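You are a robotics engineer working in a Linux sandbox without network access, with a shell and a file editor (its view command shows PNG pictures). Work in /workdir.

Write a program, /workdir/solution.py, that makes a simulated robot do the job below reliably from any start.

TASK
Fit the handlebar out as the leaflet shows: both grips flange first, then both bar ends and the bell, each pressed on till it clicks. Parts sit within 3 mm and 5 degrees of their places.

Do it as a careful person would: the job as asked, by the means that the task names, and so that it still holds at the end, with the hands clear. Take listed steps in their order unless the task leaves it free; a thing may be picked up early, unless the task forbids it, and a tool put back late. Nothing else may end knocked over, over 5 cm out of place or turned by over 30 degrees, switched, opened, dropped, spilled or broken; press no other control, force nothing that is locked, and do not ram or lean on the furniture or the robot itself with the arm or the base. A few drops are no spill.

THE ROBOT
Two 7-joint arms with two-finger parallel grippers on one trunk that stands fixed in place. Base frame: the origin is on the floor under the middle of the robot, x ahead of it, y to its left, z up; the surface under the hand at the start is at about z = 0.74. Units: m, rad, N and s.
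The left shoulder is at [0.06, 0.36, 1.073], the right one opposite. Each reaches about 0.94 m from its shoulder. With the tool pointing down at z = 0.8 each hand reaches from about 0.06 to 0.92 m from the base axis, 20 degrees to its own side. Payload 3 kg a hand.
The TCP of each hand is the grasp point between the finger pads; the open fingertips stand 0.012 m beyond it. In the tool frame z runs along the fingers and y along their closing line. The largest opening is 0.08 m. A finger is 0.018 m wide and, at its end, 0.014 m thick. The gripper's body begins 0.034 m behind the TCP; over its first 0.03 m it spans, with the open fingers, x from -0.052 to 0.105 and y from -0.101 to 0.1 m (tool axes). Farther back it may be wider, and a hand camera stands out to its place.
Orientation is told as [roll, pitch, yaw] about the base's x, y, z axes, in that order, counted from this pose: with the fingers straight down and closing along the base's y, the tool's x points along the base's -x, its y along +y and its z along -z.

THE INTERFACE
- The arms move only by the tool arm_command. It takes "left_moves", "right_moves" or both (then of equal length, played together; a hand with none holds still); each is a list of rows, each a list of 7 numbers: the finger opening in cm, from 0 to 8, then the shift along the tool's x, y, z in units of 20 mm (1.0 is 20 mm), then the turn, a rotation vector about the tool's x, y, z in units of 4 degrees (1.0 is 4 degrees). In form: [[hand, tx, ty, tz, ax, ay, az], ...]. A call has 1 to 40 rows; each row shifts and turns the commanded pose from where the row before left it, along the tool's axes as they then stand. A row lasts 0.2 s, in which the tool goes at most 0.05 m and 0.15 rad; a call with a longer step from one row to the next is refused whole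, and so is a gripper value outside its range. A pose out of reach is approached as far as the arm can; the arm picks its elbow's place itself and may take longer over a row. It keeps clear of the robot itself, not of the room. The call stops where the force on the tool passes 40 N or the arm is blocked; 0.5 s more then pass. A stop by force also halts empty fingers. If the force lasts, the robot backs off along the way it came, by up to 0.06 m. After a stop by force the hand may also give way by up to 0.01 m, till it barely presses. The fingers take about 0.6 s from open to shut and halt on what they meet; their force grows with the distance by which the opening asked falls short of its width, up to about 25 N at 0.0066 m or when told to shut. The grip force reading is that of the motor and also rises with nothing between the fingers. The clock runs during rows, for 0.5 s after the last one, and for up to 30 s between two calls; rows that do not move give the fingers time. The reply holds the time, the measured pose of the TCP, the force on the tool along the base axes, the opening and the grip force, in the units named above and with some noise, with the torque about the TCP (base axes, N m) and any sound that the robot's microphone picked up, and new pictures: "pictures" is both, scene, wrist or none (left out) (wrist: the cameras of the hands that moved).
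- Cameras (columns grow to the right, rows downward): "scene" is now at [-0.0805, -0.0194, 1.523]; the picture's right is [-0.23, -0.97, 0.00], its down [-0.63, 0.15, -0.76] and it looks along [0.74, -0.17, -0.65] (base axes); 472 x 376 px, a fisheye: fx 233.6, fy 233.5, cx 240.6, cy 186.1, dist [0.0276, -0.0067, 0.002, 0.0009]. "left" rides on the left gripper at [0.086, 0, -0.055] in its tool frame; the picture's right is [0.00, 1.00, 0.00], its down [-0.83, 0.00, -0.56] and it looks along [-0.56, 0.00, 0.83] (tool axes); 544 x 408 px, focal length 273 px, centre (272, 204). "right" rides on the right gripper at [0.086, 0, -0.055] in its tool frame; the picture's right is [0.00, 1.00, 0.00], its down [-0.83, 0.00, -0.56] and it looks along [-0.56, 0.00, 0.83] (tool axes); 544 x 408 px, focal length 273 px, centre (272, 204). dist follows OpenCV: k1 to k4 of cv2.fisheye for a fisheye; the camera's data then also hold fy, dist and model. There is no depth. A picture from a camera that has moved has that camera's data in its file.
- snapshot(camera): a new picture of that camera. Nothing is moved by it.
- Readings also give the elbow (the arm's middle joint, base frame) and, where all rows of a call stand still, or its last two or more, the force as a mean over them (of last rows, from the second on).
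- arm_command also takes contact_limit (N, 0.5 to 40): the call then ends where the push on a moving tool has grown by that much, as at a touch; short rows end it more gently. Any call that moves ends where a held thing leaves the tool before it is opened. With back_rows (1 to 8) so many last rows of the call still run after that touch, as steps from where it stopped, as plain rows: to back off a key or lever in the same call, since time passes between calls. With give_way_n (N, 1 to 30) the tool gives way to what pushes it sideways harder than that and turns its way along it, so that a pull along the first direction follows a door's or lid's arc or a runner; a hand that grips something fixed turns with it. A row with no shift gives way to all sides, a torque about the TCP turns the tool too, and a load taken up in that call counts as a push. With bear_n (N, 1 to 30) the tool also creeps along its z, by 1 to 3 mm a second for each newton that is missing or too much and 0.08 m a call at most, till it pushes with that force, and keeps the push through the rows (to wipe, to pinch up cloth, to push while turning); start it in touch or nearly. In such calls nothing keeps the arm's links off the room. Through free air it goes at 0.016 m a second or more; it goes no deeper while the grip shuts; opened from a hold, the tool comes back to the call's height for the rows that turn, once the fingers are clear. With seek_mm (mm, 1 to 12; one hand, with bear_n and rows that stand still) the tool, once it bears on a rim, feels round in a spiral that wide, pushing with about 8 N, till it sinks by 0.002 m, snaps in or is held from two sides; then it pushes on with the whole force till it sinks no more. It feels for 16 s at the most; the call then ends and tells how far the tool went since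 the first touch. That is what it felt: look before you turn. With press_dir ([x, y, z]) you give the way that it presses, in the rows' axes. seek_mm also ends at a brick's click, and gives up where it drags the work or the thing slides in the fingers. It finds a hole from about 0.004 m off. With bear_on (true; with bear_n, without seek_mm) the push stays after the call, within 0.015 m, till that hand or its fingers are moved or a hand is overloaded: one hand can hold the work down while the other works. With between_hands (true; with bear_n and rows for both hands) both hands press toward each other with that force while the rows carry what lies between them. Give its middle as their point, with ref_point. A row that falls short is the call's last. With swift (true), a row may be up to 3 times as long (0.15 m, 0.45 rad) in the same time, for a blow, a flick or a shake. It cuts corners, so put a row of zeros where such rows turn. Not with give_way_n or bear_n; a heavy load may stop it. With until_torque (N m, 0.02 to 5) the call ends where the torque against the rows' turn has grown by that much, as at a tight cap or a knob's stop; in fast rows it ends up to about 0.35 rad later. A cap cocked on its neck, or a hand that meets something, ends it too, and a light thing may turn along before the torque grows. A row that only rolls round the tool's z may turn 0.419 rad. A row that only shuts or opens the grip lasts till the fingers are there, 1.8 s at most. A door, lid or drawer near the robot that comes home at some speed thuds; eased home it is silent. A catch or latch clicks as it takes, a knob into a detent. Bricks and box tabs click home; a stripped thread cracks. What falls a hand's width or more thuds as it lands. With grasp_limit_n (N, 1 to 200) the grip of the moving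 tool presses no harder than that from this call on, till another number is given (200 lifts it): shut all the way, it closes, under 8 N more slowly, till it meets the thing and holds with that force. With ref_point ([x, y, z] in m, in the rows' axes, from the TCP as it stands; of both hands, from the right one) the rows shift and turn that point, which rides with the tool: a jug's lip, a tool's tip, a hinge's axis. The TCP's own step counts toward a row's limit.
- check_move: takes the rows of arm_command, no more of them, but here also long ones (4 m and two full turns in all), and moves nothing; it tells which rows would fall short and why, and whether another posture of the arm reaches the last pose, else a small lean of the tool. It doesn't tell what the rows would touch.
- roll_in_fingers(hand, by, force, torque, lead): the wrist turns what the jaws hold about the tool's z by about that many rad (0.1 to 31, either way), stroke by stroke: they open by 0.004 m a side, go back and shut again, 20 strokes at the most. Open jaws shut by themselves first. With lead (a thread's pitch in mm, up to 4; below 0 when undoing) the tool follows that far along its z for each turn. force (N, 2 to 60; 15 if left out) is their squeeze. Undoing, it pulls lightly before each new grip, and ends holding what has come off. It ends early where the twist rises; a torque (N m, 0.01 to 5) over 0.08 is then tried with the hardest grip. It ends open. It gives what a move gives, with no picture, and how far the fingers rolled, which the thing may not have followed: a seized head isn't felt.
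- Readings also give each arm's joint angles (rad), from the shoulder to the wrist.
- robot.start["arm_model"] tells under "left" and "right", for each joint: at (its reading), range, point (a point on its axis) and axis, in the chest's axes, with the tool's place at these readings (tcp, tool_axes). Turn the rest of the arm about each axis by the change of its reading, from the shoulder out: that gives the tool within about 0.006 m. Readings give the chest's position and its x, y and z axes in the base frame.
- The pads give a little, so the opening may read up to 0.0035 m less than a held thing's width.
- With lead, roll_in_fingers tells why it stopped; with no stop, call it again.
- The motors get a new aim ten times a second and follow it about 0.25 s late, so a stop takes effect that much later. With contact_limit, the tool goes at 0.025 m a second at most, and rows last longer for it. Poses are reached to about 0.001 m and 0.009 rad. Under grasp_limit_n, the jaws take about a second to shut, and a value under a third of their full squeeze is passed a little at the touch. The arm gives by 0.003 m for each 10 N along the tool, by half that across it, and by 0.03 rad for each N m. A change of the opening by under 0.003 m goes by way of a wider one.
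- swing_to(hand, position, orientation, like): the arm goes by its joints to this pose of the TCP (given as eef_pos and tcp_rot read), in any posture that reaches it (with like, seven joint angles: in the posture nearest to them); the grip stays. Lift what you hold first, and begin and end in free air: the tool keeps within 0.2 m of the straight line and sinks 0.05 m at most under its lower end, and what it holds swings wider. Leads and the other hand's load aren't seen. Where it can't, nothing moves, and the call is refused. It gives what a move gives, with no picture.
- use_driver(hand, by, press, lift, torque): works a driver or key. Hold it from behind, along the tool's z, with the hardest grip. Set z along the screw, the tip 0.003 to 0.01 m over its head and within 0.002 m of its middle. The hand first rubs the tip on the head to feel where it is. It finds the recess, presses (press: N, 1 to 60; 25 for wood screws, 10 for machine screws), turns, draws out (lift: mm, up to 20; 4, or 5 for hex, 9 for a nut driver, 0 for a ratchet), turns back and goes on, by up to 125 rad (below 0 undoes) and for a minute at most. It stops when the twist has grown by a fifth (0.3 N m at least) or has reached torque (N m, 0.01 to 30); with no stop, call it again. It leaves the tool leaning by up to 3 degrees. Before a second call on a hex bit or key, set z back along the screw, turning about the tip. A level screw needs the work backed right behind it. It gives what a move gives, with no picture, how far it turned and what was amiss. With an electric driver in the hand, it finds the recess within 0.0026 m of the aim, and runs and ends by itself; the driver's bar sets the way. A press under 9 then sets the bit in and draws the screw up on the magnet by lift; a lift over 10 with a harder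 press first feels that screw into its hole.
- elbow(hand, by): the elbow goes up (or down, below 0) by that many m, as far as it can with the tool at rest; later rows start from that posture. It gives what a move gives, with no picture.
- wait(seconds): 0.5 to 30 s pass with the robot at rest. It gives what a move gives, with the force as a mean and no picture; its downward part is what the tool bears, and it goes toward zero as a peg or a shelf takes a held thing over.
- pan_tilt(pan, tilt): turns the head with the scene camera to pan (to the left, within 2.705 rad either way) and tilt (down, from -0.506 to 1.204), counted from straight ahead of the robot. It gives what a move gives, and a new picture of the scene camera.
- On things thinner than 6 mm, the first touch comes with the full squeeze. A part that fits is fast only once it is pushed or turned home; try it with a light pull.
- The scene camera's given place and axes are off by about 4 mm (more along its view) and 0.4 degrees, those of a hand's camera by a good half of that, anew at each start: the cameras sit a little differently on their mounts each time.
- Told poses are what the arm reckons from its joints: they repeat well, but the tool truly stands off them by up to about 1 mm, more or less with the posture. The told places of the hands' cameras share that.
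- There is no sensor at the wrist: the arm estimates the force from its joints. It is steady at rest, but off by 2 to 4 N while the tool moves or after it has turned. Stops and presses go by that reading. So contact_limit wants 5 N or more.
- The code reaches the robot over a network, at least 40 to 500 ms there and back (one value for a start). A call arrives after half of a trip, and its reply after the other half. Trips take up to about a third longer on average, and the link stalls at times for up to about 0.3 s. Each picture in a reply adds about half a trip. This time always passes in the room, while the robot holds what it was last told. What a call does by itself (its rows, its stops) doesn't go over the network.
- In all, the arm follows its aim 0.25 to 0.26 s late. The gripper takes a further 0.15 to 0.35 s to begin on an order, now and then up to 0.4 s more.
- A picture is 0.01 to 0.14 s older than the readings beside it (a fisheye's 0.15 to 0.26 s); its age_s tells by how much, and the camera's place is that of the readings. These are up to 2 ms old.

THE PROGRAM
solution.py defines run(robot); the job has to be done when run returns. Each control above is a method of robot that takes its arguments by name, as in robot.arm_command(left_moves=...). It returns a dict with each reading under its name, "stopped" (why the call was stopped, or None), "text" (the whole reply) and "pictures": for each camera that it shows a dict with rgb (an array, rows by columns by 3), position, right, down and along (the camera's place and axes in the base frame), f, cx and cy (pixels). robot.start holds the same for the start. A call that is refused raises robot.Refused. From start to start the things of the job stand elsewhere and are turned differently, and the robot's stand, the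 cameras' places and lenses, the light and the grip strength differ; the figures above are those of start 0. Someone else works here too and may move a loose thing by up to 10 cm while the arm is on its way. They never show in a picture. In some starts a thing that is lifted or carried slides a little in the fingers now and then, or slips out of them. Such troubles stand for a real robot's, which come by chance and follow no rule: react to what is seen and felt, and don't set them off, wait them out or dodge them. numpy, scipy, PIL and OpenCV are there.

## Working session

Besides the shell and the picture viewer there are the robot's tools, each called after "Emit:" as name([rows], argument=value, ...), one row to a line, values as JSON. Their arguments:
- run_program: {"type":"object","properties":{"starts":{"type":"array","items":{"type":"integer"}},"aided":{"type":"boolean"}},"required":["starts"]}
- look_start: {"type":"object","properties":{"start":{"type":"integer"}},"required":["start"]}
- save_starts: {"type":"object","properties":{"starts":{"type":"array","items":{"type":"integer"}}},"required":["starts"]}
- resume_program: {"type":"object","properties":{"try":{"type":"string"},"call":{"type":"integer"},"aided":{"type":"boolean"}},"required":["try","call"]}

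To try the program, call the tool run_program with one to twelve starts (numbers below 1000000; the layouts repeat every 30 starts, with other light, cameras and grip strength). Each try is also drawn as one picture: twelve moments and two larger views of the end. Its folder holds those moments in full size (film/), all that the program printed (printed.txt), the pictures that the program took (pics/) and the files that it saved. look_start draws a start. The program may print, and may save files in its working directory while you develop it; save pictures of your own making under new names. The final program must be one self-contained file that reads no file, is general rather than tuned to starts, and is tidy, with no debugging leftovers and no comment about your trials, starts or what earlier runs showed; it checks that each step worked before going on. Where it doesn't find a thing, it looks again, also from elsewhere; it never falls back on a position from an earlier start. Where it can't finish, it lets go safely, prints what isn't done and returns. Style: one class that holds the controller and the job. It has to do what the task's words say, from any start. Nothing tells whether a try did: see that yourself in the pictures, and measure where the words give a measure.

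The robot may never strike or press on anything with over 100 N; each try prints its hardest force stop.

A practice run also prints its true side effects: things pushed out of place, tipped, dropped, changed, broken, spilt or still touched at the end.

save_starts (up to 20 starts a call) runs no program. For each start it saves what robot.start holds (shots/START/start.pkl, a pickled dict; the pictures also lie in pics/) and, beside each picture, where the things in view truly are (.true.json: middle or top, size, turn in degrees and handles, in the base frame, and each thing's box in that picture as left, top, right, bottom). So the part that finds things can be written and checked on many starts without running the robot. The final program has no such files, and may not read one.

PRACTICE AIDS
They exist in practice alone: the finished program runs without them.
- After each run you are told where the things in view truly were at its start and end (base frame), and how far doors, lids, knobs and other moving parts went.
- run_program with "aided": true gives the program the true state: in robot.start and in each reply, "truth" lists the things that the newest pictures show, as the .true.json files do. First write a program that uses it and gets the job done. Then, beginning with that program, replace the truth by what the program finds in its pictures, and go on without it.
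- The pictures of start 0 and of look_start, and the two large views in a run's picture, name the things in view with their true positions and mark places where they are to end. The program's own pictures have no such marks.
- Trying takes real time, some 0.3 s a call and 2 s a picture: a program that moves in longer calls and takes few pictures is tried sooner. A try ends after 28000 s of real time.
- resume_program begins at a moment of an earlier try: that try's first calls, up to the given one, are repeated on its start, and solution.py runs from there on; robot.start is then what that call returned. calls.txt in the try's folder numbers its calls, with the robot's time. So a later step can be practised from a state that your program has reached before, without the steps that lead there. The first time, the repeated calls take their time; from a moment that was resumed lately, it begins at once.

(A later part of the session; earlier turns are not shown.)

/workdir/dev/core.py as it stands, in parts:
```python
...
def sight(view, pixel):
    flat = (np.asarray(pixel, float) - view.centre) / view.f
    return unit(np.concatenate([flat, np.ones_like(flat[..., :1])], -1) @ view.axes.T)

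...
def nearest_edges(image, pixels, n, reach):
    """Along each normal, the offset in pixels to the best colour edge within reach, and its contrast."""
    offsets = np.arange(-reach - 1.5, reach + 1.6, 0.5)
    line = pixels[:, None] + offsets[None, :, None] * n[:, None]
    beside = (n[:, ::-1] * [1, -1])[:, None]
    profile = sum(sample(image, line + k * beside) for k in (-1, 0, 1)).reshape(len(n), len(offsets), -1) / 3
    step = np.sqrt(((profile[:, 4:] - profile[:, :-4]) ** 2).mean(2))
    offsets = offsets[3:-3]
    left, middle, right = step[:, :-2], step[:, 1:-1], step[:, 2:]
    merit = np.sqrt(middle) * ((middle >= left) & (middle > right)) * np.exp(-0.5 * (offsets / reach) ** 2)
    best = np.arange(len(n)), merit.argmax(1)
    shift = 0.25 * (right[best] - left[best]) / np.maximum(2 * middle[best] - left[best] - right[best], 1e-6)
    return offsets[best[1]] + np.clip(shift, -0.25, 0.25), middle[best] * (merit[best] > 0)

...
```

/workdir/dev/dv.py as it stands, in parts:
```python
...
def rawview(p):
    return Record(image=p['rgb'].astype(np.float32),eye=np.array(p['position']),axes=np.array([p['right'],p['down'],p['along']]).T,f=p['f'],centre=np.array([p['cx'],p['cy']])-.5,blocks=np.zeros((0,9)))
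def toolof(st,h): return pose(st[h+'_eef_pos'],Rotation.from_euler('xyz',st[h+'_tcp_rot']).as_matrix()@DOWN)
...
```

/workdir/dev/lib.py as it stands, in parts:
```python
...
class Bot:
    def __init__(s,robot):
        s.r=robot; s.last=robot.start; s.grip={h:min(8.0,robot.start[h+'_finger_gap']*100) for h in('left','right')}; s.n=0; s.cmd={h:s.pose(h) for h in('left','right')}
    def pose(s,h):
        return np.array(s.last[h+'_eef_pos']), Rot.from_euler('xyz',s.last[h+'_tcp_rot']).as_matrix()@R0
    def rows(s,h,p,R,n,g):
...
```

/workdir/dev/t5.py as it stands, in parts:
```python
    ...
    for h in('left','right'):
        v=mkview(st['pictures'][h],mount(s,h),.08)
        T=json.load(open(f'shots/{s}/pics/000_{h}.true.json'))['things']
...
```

```bash
mkdir -p /workdir/src && cd /workdir/src && cat > vision.py <<'EOF'
"""Fits out a handlebar: both grips, then both bar ends, then the bell, each pressed on till it clicks.

The parts and the bar are bodies of revolution. Their outlines are fitted to the pictures of the hand
cameras, which gives the pose of a part where it lies, its pose in the fingers and the pose of the bar.
"""
from itertools import product
from types import SimpleNamespace as Record

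import cv2
import numpy as np
from scipy.spatial.transform import Rotation

MM = 0.001
DEGREE = np.pi / 180
X, Y, Z = np.eye(3)
DOWN = np.diag([-1.0, 1.0, -1.0])


# Poses

def unit(v):
    return v / np.maximum(np.linalg.norm(v, axis=-1, keepdims=True), 1e-12)


def turn(vector):
    return Rotation.from_rotvec(vector).as_matrix()


def angle(a, b):
    return np.arccos(np.clip(unit(a) @ unit(b), -1, 1))


def frame(axis, hint=Z):
    """The rotation whose z is axis and whose x is as near to hint as can be."""
    z = unit(axis)
    x = hint - z * (hint @ z)
    x = unit(x if np.linalg.norm(x) > 0.05 else X - z * z[0])
    return np.column_stack([x, np.cross(z, x), z])


def pose(p, R):
    return Record(p=np.array(p, float), R=np.array(R, float))


def chain(a, b):
    return pose(a.p + a.R @ b.p, a.R @ b.R)


def inverse(a):
    return pose(-a.R.T @ a.p, a.R.T)


def shifted(a, offset):
    return pose(a.p + offset, a.R)


# The kit. Sizes are in mm; a part's z is the way it is pressed on.

def lathe(profile, rims=(), origin=(0, 0, 0), axis=Z):
    """A body of revolution: its profile and the circular edges that show, as (height, radius)."""
    return Record(profile=np.array(profile, float) * MM, rims=np.array(rims, float).reshape(-1, 2) * MM,
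                  at=pose(np.array(origin) * MM, frame(axis)))


def ring(start, end, radius):
    return lathe([(start, radius), (end, radius)], list(product((start, end), (radius, 11.06))), axis=Y)


def hsv(image):
    return cv2.cvtColor(image / 255, cv2.COLOR_RGB2HSV).transpose(2, 0, 1)


def orange(image):
    hue, saturation, value = hsv(image)
    return np.float32((hue > 5) & (hue < 28) & (saturation > 0.62) & (value > 0.15))


def brass(image):
    hue, saturation, value = hsv(image)
    return np.float32((hue > 30) & (hue < 60) & (saturation > 0.6) & (value > 0.15))


def black(image):
    return -1.5 * np.log(np.clip(image.max(2), 35, 130) / 130)


def white(image):
    return np.clip((image.min(2) - 90) / 60, 0, 1)


BAR = [lathe([(-210.4, 11.06), (210.4, 11.06)], list(product((-210.4, 210.4), (11.06, 8.88))), axis=Y),
       ring(-91.2, -86.5, 14.07), ring(86.5, 91.2, 14.07), ring(-23.6, 23.6, 16.06), ring(47.7, 63.4, 13.15),
       lathe([(8, 8.84), (17.2, 8.84), (17.2, 3.96), (26.7, 3.96)], [(17.2, 8.84), (17.2, 3.96), (26.7, 3.96)],
             origin=(0, 55.5, 0)),
       lathe([(-85, 14.85), (-12, 14.85)])]
BAR_HEIGHT = 126 * MM
SOCKET_HEIGHT = 35 * MM

# rests: how a part can lie on a level surface, as (degrees of its z from straight up, height of its origin).
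GRIP = Record(
    name='grip', colour=orange, length=120 * MM, width=31.8 * MM, middle=0.0, hold=0.0, tip=60 * MM, travel=120 * MM,
    rests=[(88, 17.9), (0, 60), (180, 60)],
    model=[lathe([(-60, 15.88), (56, 15.88), (56, 19.9), (60, 19.9)],
                 [(-60, 15.88), (-60, 11.2), (56, 19.9), (60, 19.9), (60, 12.8)])])
BAR_END = Record(
    name='bar end', colour=black, length=31 * MM, width=31.3 * MM, middle=0.0, hold=-10.5 * MM, tip=18 * MM,
    travel=18 * MM, rests=[(90, 15.6), (117, 13.9), (0, 13.2), (180, 18)],
    model=[lathe([(-13.17, 13.7), (-11.08, 15.64), (0, 15.64), (0, 8.58), (16.45, 8.58), (17.97, 7.03)],
                 [(-13.17, 13.7), (-11.08, 15.64), (0, 15.64), (16.45, 8.58), (17.97, 7.03)])])
BELL = Record(
    name='bell', colour=brass, length=40 * MM, width=39.9 * MM, middle=-18 * MM, hold=-17 * MM, tip=0.0,
    travel=9.5 * MM, rests=[(180, 0), (150, 8.5), (106, 16.2), (60, 27), (30, 30)],
    model=[lathe([(-34, 2.96), (-32.7, 2.96), (-32, 6.7), (-30.3, 11.06), (-27.7, 14.9), (-24.5, 17.74),
                  (-21, 19.4), (-17.4, 19.95), (-10.6, 19.95), (-10.6, 16.9), (0, 16.9)],
                 [(-34, 2.96), (-10.6, 19.95), (0, 16.9)])])


# Outlines of models, and what hides them

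def cones(model, at):
    """A model as rows of cone sections: base, axis, length and the two radii."""
    rows = []
    for piece in model:
        here = chain(at, piece.at)
        axis = here.R[:, 2]
        rows += [[*(here.p + s0 * axis), *axis, s1 - s0, r0, r1]
                 for (s0, r0), (s1, r1) in zip(piece.profile[:-1], piece.profile[1:]) if s1 > s0]
    return np.array(rows)


def finger_cones(tool, gap):
    rows, y = [], gap / 2 / MM
    for side, (a, b, radius) in product((-1, 1), (((0, y - 1, 1.5), (0, y + 17, 1.5), 13),
                                                  ((0, y + 11, -4), (0, y + 26, -30), 13),
                                                  ((0, y + 8, -36), (0, y + 40, -36), 16))):
        a, b = (tool.p + tool.R @ (np.array(v) * [MM, side * MM, MM]) for v in (a, b))
        rows.append([*a, *unit(b - a), np.linalg.norm(b - a), radius * MM, radius * MM])
    return np.array(rows)


def hidden(points, eye, solids, margin=0.15 * MM):
    """For each point, whether the line from it to the eye passes through one of the cones."""
    base, axis, length, r0, r1 = solids[:, :3], solids[:, 3:6], *solids[:, 6:].T
    q, d = points[:, None] - base, (eye - points)[:, None]
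    s, ds = (q * axis).sum(2), (d * axis).sum(2)
    ds = np.where(abs(ds) < 1e-9, 1e-9, ds)
    ends = np.sort([-s / ds, (length - s) / ds], axis=0)
    t0 = np.maximum(ends[0], 3 * margin / np.linalg.norm(d, axis=2))
    t1 = np.minimum(ends[1], 1)
    slope = (r1 - r0) / length
    r, dr = r0 - margin + slope * s, slope * ds
    a = (d * d).sum(2) - ds ** 2 - dr ** 2
    b = (q * d).sum(2) - s * ds - r * dr
    c = (q * q).sum(2) - s ** 2 - r ** 2
    deepest = np.clip(-b / np.maximum(a, 1e-12), t0, t1)
    least = np.min([(a * t + 2 * b) * t + c for t in (t0, t1, deepest)], axis=0)
    return ((t1 > t0) & (least < 0)).any(1)


def outline(model, at, eye, spacing):
    """Points on the rims and silhouette lines of a model, and their tangents."""
    found = []
    for piece in model:
        here = chain(at, piece.at)
        e = here.R.T @ (eye - here.p)
        lines = []
        for s, r in piece.rims:
            around = np.linspace(0, 2 * np.pi, max(8, int(2 * np.pi * r / spacing)), endpoint=False)[:, None]
            cos, sin = np.cos(around), np.sin(around)
            lines.append((r * (cos * X + sin * Y) + s * Z, cos * Y - sin * X))
        for (s0, r0), (s1, r1) in zip(piece.profile[:-1], piece.profile[1:]):
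            if s1 <= s0:
                continue
            cosine = (r0 + (r1 - r0) / (s1 - s0) * (e[2] - s0)) / max(np.hypot(e[0], e[1]), 1e-9)
            if abs(cosine) >= 1:
                continue
            count = max(1, round(np.hypot(s1 - s0, r1 - r0) / spacing))
            t = (np.arange(count)[:, None] + 0.5) / count
            for around in np.arctan2(e[1], e[0]) + np.arccos(cosine) * np.array([-1, 1]):
                out = np.cos(around) * X + np.sin(around) * Y
                a, b = r0 * out + s0 * Z, r1 * out + s1 * Z
                lines.append((a + t * (b - a), np.tile(unit(b - a), (count, 1))))
        found += [(here.p + points @ here.R.T, tangents @ here.R.T) for points, tangents in lines]
    return [np.concatenate(column) for column in zip(*found)]


def pad_edges(gap):
    """Points on the finger pads' edges in the tool frame, their tangents and outward directions."""
    rows = []
    for side in (-1, 1):
        back, shank = side * (gap / 2 / MM + 9.44), side * (gap / 2 / MM + 8.15)
        rows += [((9.1, back, -3.8), (9.1, back, 7.5), (0, side, 0)),
                 ((6.1, shank, -5.8), (-5.9, shank, -5.8), (0, side, 0)),
                 ((9.1, back - 2 * side, 9.5), (9.1, back - 7 * side, 9.5), (0, 0, 1)),
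                 ((-7.9, back - side, -5.8), (-7.9, back - 6 * side, -5.8), (-1, 0, 0))]
    a, b, out = np.repeat(np.array(rows), 12, axis=0).transpose(1, 0, 2)
    t = np.tile(np.linspace(0, 1, 12), len(rows))[:, None]
    return (a + t * (b - a)) * MM, unit(b - a), out


# Pictures. A view holds an image, its camera and the cones that block its sight.

def project(view, points):
    q = (points - view.camera.p) @ view.camera.R
    return view.centre + view.f * q[..., :2] / np.maximum(q[..., 2:], 1e-3)


def in_picture(view, pixels):
    return ((pixels > 3) & (pixels < np.array(view.image.shape[1::-1]) - 4)).all(-1)


def sample(image, pixels):
    return cv2.remap(image, np.float32(pixels), None, cv2.INTER_LINEAR, borderMode=cv2.BORDER_REPLICATE)


def normals(view, points, tangents):
    return unit((project(view, points + 1e-4 * tangents) - project(view, points))[:, ::-1] * [1, -1])


def seen_outline(model, at, view, spacing):
    """The outline points that the view can see, and their normals in the picture."""
    points, tangents = outline(model, at, view.camera.p, spacing)
    keep = in_picture(view, project(view, points))
    keep[keep] = ~hidden(points[keep], view.camera.p, np.vstack([cones(model, at), view.blocks]))
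    return points[keep], normals(view, points[keep], tangents[keep])


def nearest_edges(image, pixels, n, reach):
    """Along each normal, the offset in pixels to the best colour edge within reach, and its contrast."""
    offsets = np.arange(-reach - 1.5, reach + 1.6, 0.5)
    line = pixels[:, None] + offsets[:, None] * n[:, None]
    beside = (n[:, ::-1] * [1, -1])[:, None]
    profile = sum(sample(image, line + k * beside) for k in (-1, 0, 1)) / 3
    jump = np.sqrt(((profile[:, 4:] - profile[:, :-4]) ** 2).mean(2))
    offsets = offsets[3:-3]
    left, middle, right = jump[:, :-2], jump[:, 1:-1], jump[:, 2:]
    merit = np.sqrt(middle) * ((middle >= left) & (middle > right)) * np.exp(-0.5 * (offsets / reach) ** 2)
    best = np.arange(len(n)), merit.argmax(1)
    fine = 0.25 * (right[best] - left[best]) / np.maximum(2 * middle[best] - left[best] - right[best], 1e-6)
    return offsets[best[1]] + np.clip(fine, -0.25, 0.25), middle[best] * (merit[best] > 0)


def jacobian(view, points, n, pivot):
    """How far the points move along their normals, in pixels, for a shift and a turn about the pivot."""
    q = (points - view.camera.p) @ view.camera.R
    slope = np.column_stack([n, -(n * q[:, :2]).sum(1) / q[:, 2]]) * view.f / q[:, 2:] @ view.camera.R.T
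    return np.hstack([slope, np.cross(points - pivot, slope)])


def robust_step(J, miss, weight, spread, drift, scale):
    """The shift and turn that best undo the misses, heedless of outliers and held back by the spread."""
    prior, step = np.diag(np.repeat(spread, 3) ** -2.0), np.zeros(6)
    for widen in (4, 2, 1.4, 1, 1):
        w = weight / (1 + ((miss - J @ step) / (scale * widen)) ** 2) ** 2 / (2 * scale) ** 2
        step = np.linalg.solve(J.T * w @ J + prior, J.T @ (w * miss) - prior @ drift)
    return step


def nudged(at, step):
    return pose(at.p + step[:3], turn(step[3:]) @ at.R)


def calibrate(view, tool, gap):
    """Moves the view's camera to where the open finger pads show it to be; gives the share of edges that agree."""
    points, tangents, out = (v @ tool.R.T for v in pad_edges(gap))
    points = points + tool.p
    pixels, n = project(view, points), normals(view, points, tangents)
    n *= np.sign(((project(view, points + MM * out) - pixels) * n).sum(1))[:, None]
    shifts = np.mgrid[-30:31, -30:31].reshape(2, -1, 1).transpose(1, 2, 0)
    shade = np.log(view.image.mean(2) + 10)
    for pad in np.split(np.arange(len(points)), 2):
        moved = pixels[pad] + shifts
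        contrast = sample(shade, moved + 2 * n[pad]) - sample(shade, moved - 2 * n[pad])
        pixels[pad] += shifts[np.clip(contrast, -1, 0.6).mean(1).argmax()]
    drift = np.zeros(6)
    for reach in (3, 3, 2, 1.5):
        offset, contrast = nearest_edges(view.image, pixels, n, reach)
        miss = ((pixels - project(view, points)) * n).sum(1) + offset
        step = robust_step(-jacobian(view, points, n, view.camera.p), miss, np.clip(contrast / 30, 0, 1),
                           (2.5 * MM, 0.004), drift, max(0.4, np.median(abs(miss)) / 2))
        drift += step
        view.camera = nudged(view.camera, step)
        pixels = project(view, points)
    return np.mean(abs(miss) < 0.8)


def refine(model, guess, views, spread=(0.02, 0.5), reaches=(8, 6, 4, 3, 2, 1.5, 1.5)):
    """The pose near guess whose outline lies on the views' edges, with the share that does as its score."""
    at, drift = pose(guess.p, guess.R), np.zeros(6)
    for reach in reaches:
        found = []
        for view in views:
            spacing = np.clip(3 * np.linalg.norm(at.p - view.camera.p) / view.f, MM, 3 * MM)
            points, n = seen_outline(model, at, view, spacing)
            if len(points):
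                found.append((jacobian(view, points, n, at.p),
                              *nearest_edges(view.image, project(view, points), n, reach)))
        if sum(len(rows[0]) for rows in found) < 20:
            return Record(p=guess.p, R=guess.R, score=0.0)
        J, miss, contrast = (np.concatenate(column) for column in zip(*found))
        step = robust_step(J, miss, np.clip(contrast / 12, 0, 1) ** 2, spread, drift, max(0.5, reach / 3))
        drift += step
        at = nudged(at, step)
    at.score = np.mean((abs(miss - J @ step) < 0.8) * np.clip(contrast / 6, 0, 1))
    return at


def locate(model, guesses, view, radius, grain, plane=(X, Y), spread=(0.01, 0.3)):
    """Slides each guess about in a plane over the picture's edges, refines the likeliest and gives the best."""
    steps = np.arange(-(radius // grain), radius // grain + 1) * grain
    shifts = np.array(list(product(steps, steps))) @ np.array(plane)
    width = max(1.0, 0.7 * grain * view.f / np.linalg.norm(guesses[0].p - view.camera.p))
    image = cv2.GaussianBlur(view.image, (0, 0), width / 2)
    ranked = []
    for guess in guesses:
        points, n = seen_outline(model, guess, view, 2 * grain)
        if len(points) >= 10:
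            pixels = project(view, points + shifts[:, None])
            contrast = abs(sample(image, pixels + width * n) - sample(image, pixels - width * n)).mean(2)
            merit = (contrast / (contrast + 15)).mean(1)
            ranked.append((merit.max(), shifted(guess, shifts[merit.argmax()])))
    ranked.sort(key=lambda entry: -entry[0])
    reaches = np.maximum(np.array([3, 2, 1.5, 1, 0.5, 0, 0]) * width, 1.5).round(1)
    fits = [refine(model, guess, [view], spread, reaches) for _, guess in ranked[:6]]
    return max(fits, key=lambda fit: fit.score, default=Record(p=guesses[0].p, R=guesses[0].R, score=0.0))


def blobs(view, colour, height, size):
    """Places on a level plane where the view shows a patch of that colour and size, the clearest first."""
    cell = 2.5 * MM
    x, y = np.mgrid[0.15:1.1:cell, -0.9:0.9:cell]
    points = np.dstack([x, y, np.full_like(x, height)])
    pixels = project(view, points)
    plan = cv2.morphologyEx(sample(colour(view.image), pixels), cv2.MORPH_TOPHAT, np.ones((35, 35)))
    plan = cv2.GaussianBlur(plan * in_picture(view, pixels), (0, 0), size / 4 / cell)
    peaks = (plan == cv2.dilate(plan, np.ones((15, 15)))) & (plan > 0.2)
    points = points[peaks][np.argsort(-plan[peaks])]
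    return points[~hidden(points, view.camera.p, view.blocks)]


def resting_poses(part, place, floor):
    """The ways a part can lie on the floor with its middle over a place."""
    poses = []
    for tilt, height in part.rests:
        count = 1 + int(2 * np.pi * np.sin(tilt * DEGREE) * part.length / (12 * MM))
        for yaw in np.arange(count) * 2 * np.pi / count:
            R = turn(yaw * Z) @ turn(tilt * DEGREE * Y)
            poses.append(pose([*(place - part.middle * R[:, 2])[:2], floor + height * MM], R))
    return poses
EOF
cat > /workdir/dev/v1.py <<'EOF'
import sys; sys.path.insert(0,'/workdir/src')
from vision import *
import pickle,json,time
np.set_printoptions(precision=2,suppress=True,linewidth=200)
load=lambda f:pickle.load(open(f,'rb'))
def toolof(st,h): return pose(st[h+'_eef_pos'],Rotation.from_euler('xyz',st[h+'_tcp_rot']).as_matrix()@DOWN)
def rawview(p): return Record(image=np.float32(p['rgb']),camera=pose(p['position'],np.array([p['right'],p['down'],p['along']]).T),f=p['f'],centre=np.array([p['cx'],p['cy']])-.5)
def mount(s,h):
    st=load(f'/workdir/shots/{s}/start.pkl'); v=rawview(st['pictures'][h]); told=v.camera; t=toolof(st,h)
    q=calibrate(v,t,st[h+'_finger_gap']); return Record(fix=chain(inverse(told),v.camera),tool=chain(inverse(told),t),q=q)
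def mkview(p,m,gap=.08):
    v=rawview(p); v.tool=chain(v.camera,m.tool); v.camera=chain(v.camera,m.fix); v.blocks=finger_cones(v.tool,gap); return v
def truths(s):
    T=[]
    for c in('scene','left','right'):
        for t in json.load(open(f'/workdir/shots/{s}/pics/000_{c}.true.json'))['things']:
            if not any(t['centre']==u['centre'] for u in T): T.append(t)
    return T
def tile(ims,cols):
    h=max(i.shape[0] for i in ims);w=max(i.shape[1] for i in ims)
    ims=[cv2.copyMakeBorder(i,0,h-i.shape[0],0,w-i.shape[1],cv2.BORDER_CONSTANT) for i in ims]
    while len(ims)%cols: ims.append(ims[0]*0)
    return np.vstack([np.hstack(ims[i:i+cols]) for i in range(0,len(ims),cols)])
def draw(fits,v,s=1.5,gam=.7,crop=False,text=''):
    im=(255*(v.image[:,:,::-1]/255)**gam).astype(np.uint8); lo=np.zeros(2,int)
    pts=[seen_outline(m,at,v,(1 if crop else 2)*MM) for m,at in fits]
    if crop and len(pts[0][0]):
        uv=project(v,pts[0][0]); lo=np.maximum(uv.min(0)-20,0).astype(int); hi=(uv.max(0)+20).astype(int); im=im[lo[1]:hi[1],lo[0]:hi[0]]; s=crop/max(im.shape[:2])
    im=cv2.resize(im,None,fx=s,fy=s,interpolation=cv2.INTER_CUBIC)
    for P,n in pts:
        if not len(P): continue
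        uv=project(v,P); off,con=nearest_edges(v.image,uv,n,1.5)
        for q,o,c in zip((uv-lo+.5)*s,off,con): cv2.circle(im,tuple(q.astype(int)),1,(0,255,0) if abs(o)<.8 and c>4 else (255,0,255),-1)
    cv2.putText(im,text,(4,14),0,.5,(0,255,255)); return im
EOF
cat > /workdir/dev/t6.py <<'EOF'
from v1 import *
for s in range(int(sys.argv[1]),int(sys.argv[2])):
    st=load(f'/workdir/shots/{s}/start.pkl'); T=truths(s)
    c=np.mean([t['centre'] for t in T if 'grip' in t['name']],0)+[.14,0,.103]
    for h in('left','right'):
        m=mount(s,h); v=mkview(st['pictures'][h],m); t0=time.time(); out=[]
        for b in blobs(v,white,.752+SOCKET_HEIGHT,55*MM)[:5]:
            f=locate(BAR,[pose([b[0],b[1],.878],turn(a*DEGREE*Z)) for a in np.arange(-30,31,2.)],v,30*MM,3*MM,spread=(.01,.05))
            out.append(f"[{np.linalg.norm(b[:2]-c[:2])*1000:.0f}: {f.score:.2f} {(f.p-c)*1000 if np.linalg.norm(f.p-c)<.05 else ''} {Rotation.from_matrix(f.R).as_rotvec(degrees=True) if np.linalg.norm(f.p-c)<.05 else ''}]")
        print(s,h[0],f'{m.q:.2f} {time.time()-t0:.1f}s',project(v,c).round(),*out)
EOF
cd /workdir/dev; python t6.py 0 15
```

```text
0 l 0.99 2.1s [111. 196.] [252: 0.48  ] [248: 0.56  ] [392: 0.49  ] [348: 0.42  ] [375: 0.48  ]
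0 r 0.98 2.1s [416. 217.] [334: 0.47  ] [246: 0.53  ] [251: 0.46  ] [264: 0.48  ] [337: 0.43  ]
1 l 1.00 1.9s [101. 162.] [473: 0.35  ] [477: 0.43  ] [329: 0.49  ] [303: 0.47  ] [938: 0.65  ]
1 r 0.94 2.5s [433.  87.] [410: 0.44  ] [269: 0.39  ] [424: 0.40  ] [266: 0.47  ] [295: 0.45  ]
2 l 0.99 2.4s [118. 264.] [421: 0.37  ] [458: 0.38  ] [257: 0.47  ] [236: 0.44  ] [392: 0.41  ]
2 r 1.00 2.1s [397. 250.] [214: 0.55  ] [333: 0.53  ] [26: 0.88 [-2.66 -0.54  0.72] [0.18 0.05 0.26]] [89: 0.50  ] [538: 0.47  ]
3 l 0.91 1.8s [152. 206.] [944: 0.53  ] [373: 0.49  ] [319: 0.45  ] [260: 0.40  ] [318: 0.51  ]
3 r 0.98 1.8s [515. 186.] [306: 0.63  ] [287: 0.56  ] [265: 0.59  ] [259: 0.55  ] [328: 0.63  ]
4 l 0.99 1.9s [112. 237.] [322: 0.49  ] [272: 0.54  ] [327: 0.47  ] [249: 0.59  ] [635: 0.52  ]
4 r 0.98 2.1s [434. 265.] [280: 0.51  ] [413: 0.44  ] [324: 0.49  ] [540: 0.49  ] [164: 0.52  ]
5 l 0.98 1.5s [ 16. 125.] [1015: 0.54  ] [362: 0.48  ] [933: 0.55  ] [300: 0.54  ] [280: 0.49  ]
5 r 0.98 2.2s [353. 176.] [509: 0.43  ] [321: 0.47  ] [274: 0.43  ] [258: 0.42  ] [302: 0.44  ]
6 l 1.00 1.9s [119. 254.] [937: 0.60  ] [312: 0.49  ] [381: 0.45  ] [375: 0.48  ] [663: 0.59  ]
6 r 0.99 1.8s [434. 196.] [337: 0.53  ] [280: 0.53  ] [376: 0.41  ] [372: 0.44  ] [285: 0.52  ]
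7 l 1.00 2.0s [140. 314.] [358: 0.49  ] [287: 0.56  ] [629: 0.52  ] [292: 0.58  ] [216: 0.55  ]
7 r 0.98 1.5s [453. 240.] [412: 0.57  ] [307: 0.48  ] [270: 0.55  ] [268: 0.51  ] [325: 0.49  ]
8 l 1.00 1.6s [ 93. 228.] [422: 0.30  ] [281: 0.35  ] [312: 0.38  ] [338: 0.35  ] [650: 0.42  ]
8 r 0.99 2.3s [334. 285.] [257: 0.50  ] [441: 0.37  ] [339: 0.41  ] [403: 0.47  ] [264: 0.49  ]
9 l 1.00 1.5s [101. 194.] [279: 0.44  ] [1025: 0.41  ] [472: 0.29  ] [823: 0.41  ] [914: 0.47  ]
9 r 1.00 2.1s [389. 215.] [347: 0.49  ] [344: 0.43  ] [485: 0.43  ] [415: 0.51  ] [228: 0.39  ]
10 l 0.99 2.1s [ 9. 87.] [257: 0.45  ] [269: 0.38  ] [274: 0.41  ] [381: 0.57  ] [288: 0.35  ]
10 r 0.99 2.1s [448. 189.] [285: 0.45  ] [295: 0.47  ] [267: 0.46  ] [320: 0.44  ] [498: 0.34  ]
11 l 0.99 1.9s [148. 180.] [286: 0.38  ] [301: 0.57  ] [322: 0.56  ] [274: 0.40  ] [357: 0.48  ]
11 r 1.00 1.9s [396. 211.] [335: 0.49  ] [235: 0.44  ] [895: 0.62  ] [217: 0.49  ] [544: 0.48  ]
12 l 0.99 1.9s [159. 317.] [363: 0.40  ] [299: 0.42  ] [243: 0.39  ] [299: 0.38  ] [622: 0.42  ]
12 r 0.92 2.1s [404. 197.] [296: 0.46  ] [261: 0.49  ] [289: 0.48  ] [304: 0.50  ] [222: 0.44  ]
13 l 1.00 1.7s [ 77. 202.] [294: 0.42  ] [339: 0.45  ] [935: 0.46  ] [277: 0.45  ] [1020: 0.50  ]
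13 r 1.00 2.1s [343. 253.] [372: 0.38  ] [227: 0.42  ] [399: 0.47  ] [379: 0.34  ] [247: 0.55  ]
14 l 0.99 2.4s [102. 221.] [249: 0.52  ] [415: 0.42  ] [374: 0.39  ] [357: 0.44  ] [342: 0.47  ]
14 r 0.93 1.7s [475. 211.] [325: 0.51  ] [428: 0.39  ] [360: 0.54  ] [231: 0.59  ] [424: 0.52  ]
```

```bash
cd /workdir/dev; cat > t7.py <<'EOF'
from v1 import *
ims=[]
for s,h in((0,'left'),(3,'right'),(7,'left'),(13,'right'),(21,'left'),(28,'left')):
    st=load(f'/workdir/shots/{s}/start.pkl'); m=mount(s,h); v=mkview(st['pictures'][h],m)
    ims.append(draw([],v,1,gam=1))
cv2.imwrite('../tmp/m.png',tile(ims,3))
EOF
python t7.py
```

```text
(no output)
```

View /workdir/tmp/m.png

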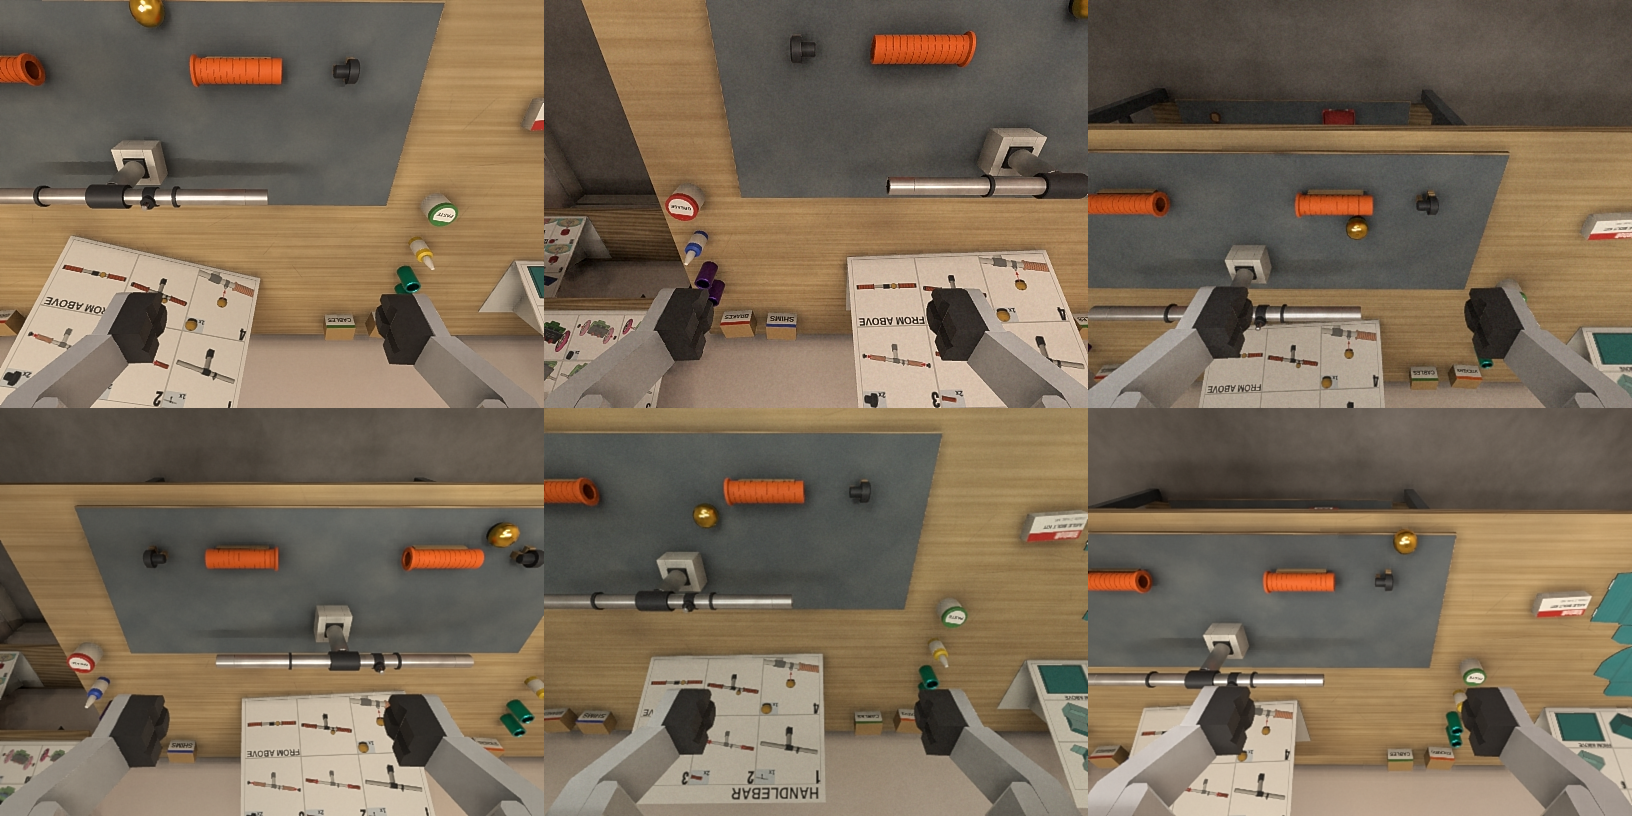

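```bash
cd /workdir/src; python - <<'EOF'
s=open('vision.py').read()
s=s.replace('''def white(image):
    return np.clip((image.min(2) - 90) / 60, 0, 1)
''','''def white(image):
    _, saturation, value = hsv(image)
    return np.clip(-1.5 * np.log(0.3 / np.maximum(value, 0.01)), 0, 1) * (saturation < 0.33)


def slate(image):
    _, saturation, value = hsv(image)
    return np.float32((saturation < 0.25) & (value < 0.55))
''').replace("np.clip(-1.5 * np.log(0.3 / np.maximum(value, 0.01)), 0, 1)","np.clip(4 * (value - 0.35), 0, 1)")
s=s.replace('''    plan = cv2.morphologyEx(sample(colour(view.image), pixels), cv2.MORPH_TOPHAT, np.ones((35, 35)))
    plan = cv2.GaussianBlur(plan * in_picture(view, pixels), (0, 0), size / 4 / cell)
    peaks = (plan == cv2.dilate(plan, np.ones((15, 15)))) & (plan > 0.2)
    points = points[peaks][np.argsort(-plan[peaks])]
''','''    plan = cv2.morphologyEx(sample(colour(view.image), pixels), cv2.MORPH_TOPHAT, np.ones((35, 35)))
    plan = cv2.GaussianBlur(plan * in_picture(view, pixels), (0, 0), size / 4 / cell)
    peaks = (plan == cv2.dilate(plan, np.ones((15, 15)))) & (plan > 0.2)
    board = cv2.blur(sample(slate(view.image), pixels), (61, 61))
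    points = points[peaks][np.argsort(-(plan * (board + 0.1))[peaks])]
''').replace("of that colour and size, the clearest first.","of that colour and size; those on the board first.")
s=s.replace('''    return offsets[best[1]] + np.clip(fine, -0.25, 0.25), middle[best] * (merit[best] > 0)
''','''    offset = offsets[best[1]] + np.clip(fine, -0.25, 0.25)
    edge = pixels[:, None] + offset[:, None, None] * n[:, None]
    askew = np.sqrt(((sample(image, edge + beside) - sample(image, edge - beside)) ** 2).mean((1, 2)))
    return offset, middle[best] * (merit[best] > 0) * (askew < 0.6 * middle[best] + 2)
''')
open('vision.py','w').write(s)
EOF
cd ../dev; sed -i 's/\[:5\]:/[:3]:/' t6.py; python t6.py 0 15 > ../tmp/a.txt & python t6.py 15 30 > ../tmp/b.txt; wait; cat ../tmp/a.txt ../tmp/b.txt
```

```text
0 l 0.99 1.3s [111. 196.] [24: 0.84 [-1.51  0.42  1.4 ] [-0.36 -0.17 -0.41]] [155: 0.30  ] [178: 0.32  ]
0 r 0.99 1.1s [416. 217.] [27: 0.82 [-2.79  0.36 -1.21] [ 0.58 -0.15  0.65]] [884: 0.64  ] [69: 0.29  ]
1 l 1.00 1.2s [101. 162.] [27: 0.74 [ 1.13  0.3  -0.32] [-0.69 -0.73 -0.24]] [145: 0.35  ] [172: 0.34  ]
1 r 0.94 1.2s [433.  87.] [21: 0.78 [-1.58 -0.36  1.9 ] [0.44 0.21 0.24]] [22: 0.78 [-1.59 -0.37  1.91] [0.44 0.21 0.24]] [907: 0.30  ]
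2 l 0.99 1.2s [118. 264.] [33: 0.84 [-2.01  3.41 -2.02] [-0.06  0.24  0.06]] [174: 0.35  ] [422: 0.31  ]
2 r 1.00 1.0s [397. 250.] [32: 0.80 [-2.6  -0.53  0.6 ] [0.18 0.09 0.27]] [250: 0.35  ] [307: 0.36  ]
3 l 0.91 1.2s [152. 206.] [27: 0.80 [-1.83 -0.16 -0.62] [-0.37 -0.23 -0.27]] [826: 0.32  ] [182: 0.28  ]
3 r 0.97 1.1s [515. 186.] [26: 0.84 [-0.24 -1.82 -0.26] [ 0.06  0.17 -0.17]] [121: 0.46  ] [63: 0.43  ]
4 l 0.99 1.2s [112. 237.] [25: 0.84 [-1.75  2.05  1.42] [-0.    0.16 -0.02]] [221: 0.36  ] [138: 0.39  ]
4 r 0.98 1.0s [434. 265.] [29: 0.77 [-0.91 -1.53 -1.49] [ 0.4  -0.17  0.29]] [100: 0.35  ] [263: 0.39  ]
5 l 0.98 1.2s [ 16. 125.] [26: 0.76 [-0.98 -0.03  0.42] [-0.91 -0.11 -0.28]] [139: 0.32  ] [62: 0.37 [-0.9  27.   -0.76] [-0.45 -0.96 -0.25]]
5 r 0.98 1.3s [353. 176.] [27: 0.78 [-2.44 -1.57 -0.31] [-0.12 -0.01 -0.06]] [265: 0.29  ] [175: 0.30  ]
6 l 1.00 1.1s [119. 254.] [26: 0.79 [-0.97  1.08 -0.43] [-0.58  0.12 -0.45]] [372: 0.39  ] [937: 0.33  ]
6 r 0.99 1.2s [434. 196.] [26: 0.85 [-1.29 -0.81  0.41] [ 0.1  -0.1  -0.09]] [23: 0.85 [-1.26 -0.8   0.39] [ 0.12 -0.12 -0.1 ]] [281: 0.37  ]
7 l 1.00 1.1s [140. 314.] [29: 0.81 [-3.13  0.46  1.  ] [-0.36 -0.65 -0.47]] [269: 0.33  ] [763: 0.51  ]
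7 r 0.98 1.3s [453. 240.] [29: 0.81 [-2.47 -1.72 -0.65] [ 0.05 -0.01  0.15]] [83: 0.43  ] [106: 0.41  ]
8 l 1.00 1.2s [ 93. 228.] [26: 0.74 [ 1.22 -1.28 -3.51] [-1.1  -0.19 -0.64]] [877: 0.21  ] [107: 0.29  ]
8 r 0.99 1.1s [334. 285.] [21: 0.78 [-1.64 -2.46  1.37] [ 0.2  -0.45 -0.06]] [165: 0.25  ] [734: 0.37  ]
9 l 1.00 1.4s [101. 194.] [28: 0.70 [-0.58  0.6  -1.31] [-0.79  0.03 -0.13]] [151: 0.28  ] [168: 0.26  ]
9 r 1.00 1.5s [389. 215.] [24: 0.85 [-1.13 -0.41  1.25] [ 0.32 -0.6   0.32]] [73: 0.37  ] [125: 0.28  ]
10 l 0.99 1.2s [ 9. 87.] [25: 0.81 [-1.19  1.35  0.25] [-0.3   0.13 -0.09]] [148: 0.26  ] [99: 0.31  ]
10 r 0.99 1.1s [448. 189.] [24: 0.84 [-0.5  -0.05  0.08] [ 0.47 -0.13 -0.01]] [881: 0.35  ] [57: 0.33 [34.   16.28 -1.2 ] [-0.43 -1.5  21.52]]
11 l 0.99 1.0s [148. 180.] [28: 0.76 [-3.26  2.03 -0.05] [ 0.1   0.43 -0.03]] [940: 0.48  ] [433: 0.37  ]
11 r 1.00 1.4s [396. 211.] [23: 0.81 [-0.37 -1.31 -0.29] [ 0.31 -0.94  0.14]] [71: 0.35  ] [121: 0.28  ]
12 l 0.99 1.3s [159. 317.] [34: 0.65 [-1.37  1.04 -0.23] [-0.21  0.08 -0.25]] [170: 0.20  ] [398: 0.33  ]
12 r 0.92 1.2s [404. 197.] [26: 0.80 [-2.82 -0.71  1.2 ] [0.33 0.09 0.28]] [60: 0.33 [34.26 -6.69  1.77] [ -1.    -0.19 -16.45]] [247: 0.35  ]
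13 l 1.00 1.4s [ 77. 202.] [24: 0.68 [-0.7   2.06  1.56] [-0.19  0.17 -0.24]] [163: 0.33  ] [119: 0.29  ]
13 r 1.00 1.5s [343. 253.] [26: 0.81 [-1.22 -0.33  1.31] [ 0.08 -0.24 -0.03]] [100: 0.32  ] [149: 0.36  ]
14 l 0.99 1.4s [102. 221.] [26: 0.87 [ 0.49 -0.01 -1.68] [-0.52 -0.52 -0.47]] [137: 0.34  ] [176: 0.40  ]
14 r 0.93 1.1s [475. 211.] [27: 0.82 [-2.31 -1.16 -0.05] [0.25 0.27 0.05]] [326: 0.38  ] [315: 0.32  ]
15 l 0.93 1.2s [ 70. 189.] [24: 0.82 [-0.82  2.19  0.01] [-0.21  0.32 -0.14]] [932: 0.37  ] [159: 0.27  ]
15 r 0.99 1.1s [421. 222.] [25: 0.84 [-1.92 -0.46  0.99] [0.18 0.03 0.32]] [74: 0.30  ] [242: 0.30  ]
16 l 0.95 1.0s [ 56. 232.] [27: 0.78 [-1.29 -0.12 -0.25] [-0.31  0.18 -0.31]] [95: 0.40  ] [187: 0.40  ]
16 r 0.95 1.2s [375. 216.] [26: 0.81 [-1.75 -0.18  0.43] [ 0.22 -0.49  0.15]] [72: 0.38  ] [296: 0.36  ]
17 l 0.97 1.2s [122. 273.] [24: 0.74 [-1.23  0.19  2.07] [-0.49  0.19 -0.51]] [187: 0.36  ] [132: 0.36  ]
17 r 0.99 1.2s [390. 236.] [27: 0.79 [-2.17  0.24  0.99] [ 0.42 -0.46  0.46]] [82: 0.32  ] [308: 0.41  ]
18 l 0.99 1.4s [ 80. 184.] [29: 0.78 [-3.3   2.23 -0.02] [-0.09  0.65 -0.13]] [166: 0.48  ] [117: 0.51  ]
18 r 0.94 1.1s [369. 264.] [34: 0.81 [-3.46 -1.55 -1.22] [0.01 0.73 0.05]] [746: 0.32  ] [99: 0.30  ]
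19 l 0.97 0.9s [ 46. 181.] [24: 0.77 [-1.22  1.38  0.6 ] [ 0.06  0.56 -0.09]] [830: 0.31  ] [939: 0.42  ]
19 r 0.98 1.1s [396. 202.] [26: 0.76 [-1.54 -1.63  1.18] [-0.05 -0.23 -0.27]] [296: 0.41  ] [217: 0.39  ]
20 l 0.96 0.7s [111. 280.] [28: 0.81 [-0.55  2.71  1.74] [0.15 0.37 0.11]] [944: 0.00  ] [789: 0.41  ]
20 r 0.95 1.3s [409. 276.] [24: 0.82 [-0.72 -1.68  1.26] [ 0.12 -0.22  0.1 ]] [375: 0.30  ] [302: 0.42  ]
21 l 1.00 1.4s [110. 191.] [23: 0.76 [ 2.26  1.91 -0.31] [-0.81 -0.49 -0.2 ]] [171: 0.29  ] [126: 0.31  ]
21 r 0.99 1.2s [490. 238.] [30: 0.79 [-1.12 -1.19 -0.62] [ 0.39 -0.29  0.34]] [88: 0.42  ] [337: 0.40  ]
22 l 1.00 1.3s [102. 270.] [31: 0.80 [-2.32  0.3  -0.5 ] [-0.18  0.42 -0.28]] [189: 0.35  ] [408: 0.35  ]
22 r 0.99 1.2s [405. 277.] [29: 0.67 [-0.59  0.63  1.39] [0.26 0.   0.54]] [112: 0.30  ] [135: 0.35  ]
23 l 0.98 1.2s [118. 288.] [33: 0.74 [-0.41  3.1  -2.03] [-0.27  0.49 -0.21]] [190: 0.61  ] [372: 0.30  ]
23 r 1.00 1.2s [368. 175.] [23: 0.81 [-0.14  0.76  2.58] [ 0.29 -0.59  0.15]] [288: 0.31  ] [222: 0.31  ]
24 l 0.96 1.2s [ 77. 171.] [29: 0.79 [-1.94  0.27  0.06] [-0.45  0.09 -0.28]] [160: 0.33  ] [978: 0.39  ]
24 r 0.99 1.3s [381. 220.] [29: 0.81 [-2.19 -0.56  0.71] [ 0.05 -0.3  -0.01]] [293: 0.38  ] [74: 0.30  ]
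25 l 0.99 1.3s [106. 246.] [26: 0.81 [ 0.22  1.12 -0.3 ] [-0.53 -0.38 -0.59]] [141: 0.34  ] [323: 0.28  ]
25 r 0.98 1.2s [369. 289.] [28: 0.81 [-1.14 -0.1   0.41] [0.21 0.09 0.22]] [298: 0.50  ] [123: 0.37  ]
26 l 1.00 1.3s [ 80. 159.] [27: 0.83 [0.44 1.71 0.67] [-0.15 -0.1  -0.12]] [164: 0.43  ] [22: 0.83 [0.44 1.68 0.65] [-0.16 -0.11 -0.13]]
26 r 1.00 1.3s [449. 210.] [24: 0.75 [-1.08 -0.4  -0.56] [ 0.35 -0.14  0.19]] [67: 0.32  ] [104: 0.41  ]
27 l 0.99 1.3s [109. 247.] [30: 0.84 [-2.95  3.05  1.15] [0.07 0.5  0.02]] [134: 0.35  ] [183: 0.34  ]
27 r 0.98 1.1s [401. 263.] [29: 0.77 [-3.45 -1.47 -0.44] [-0.    0.16 -0.01]] [756: 0.35  ] [97: 0.33  ]
28 l 0.93 1.1s [115. 271.] [27: 0.76 [-0.45  1.26  1.34] [-0.4   0.11 -0.39]] [119: 0.40  ] [187: 0.36  ]
28 r 0.91 1.4s [383. 233.] [29: 0.76 [-1.8  -1.73  0.88] [ 0.02 -0.08  0.02]] [83: 0.31  ] [234: 0.29  ]
29 l 1.00 1.3s [105. 257.] [27: 0.85 [-1.55  0.56  0.02] [-0.37 -0.09 -0.4 ]] [183: 0.33  ] [139: 0.37  ]
29 r 0.88 1.2s [389. 284.] [26: 0.86 [-1.7   0.31  0.32] [ 0.33 -0.17  0.47]] [117: 0.40  ] [280: 0.35  ]
```

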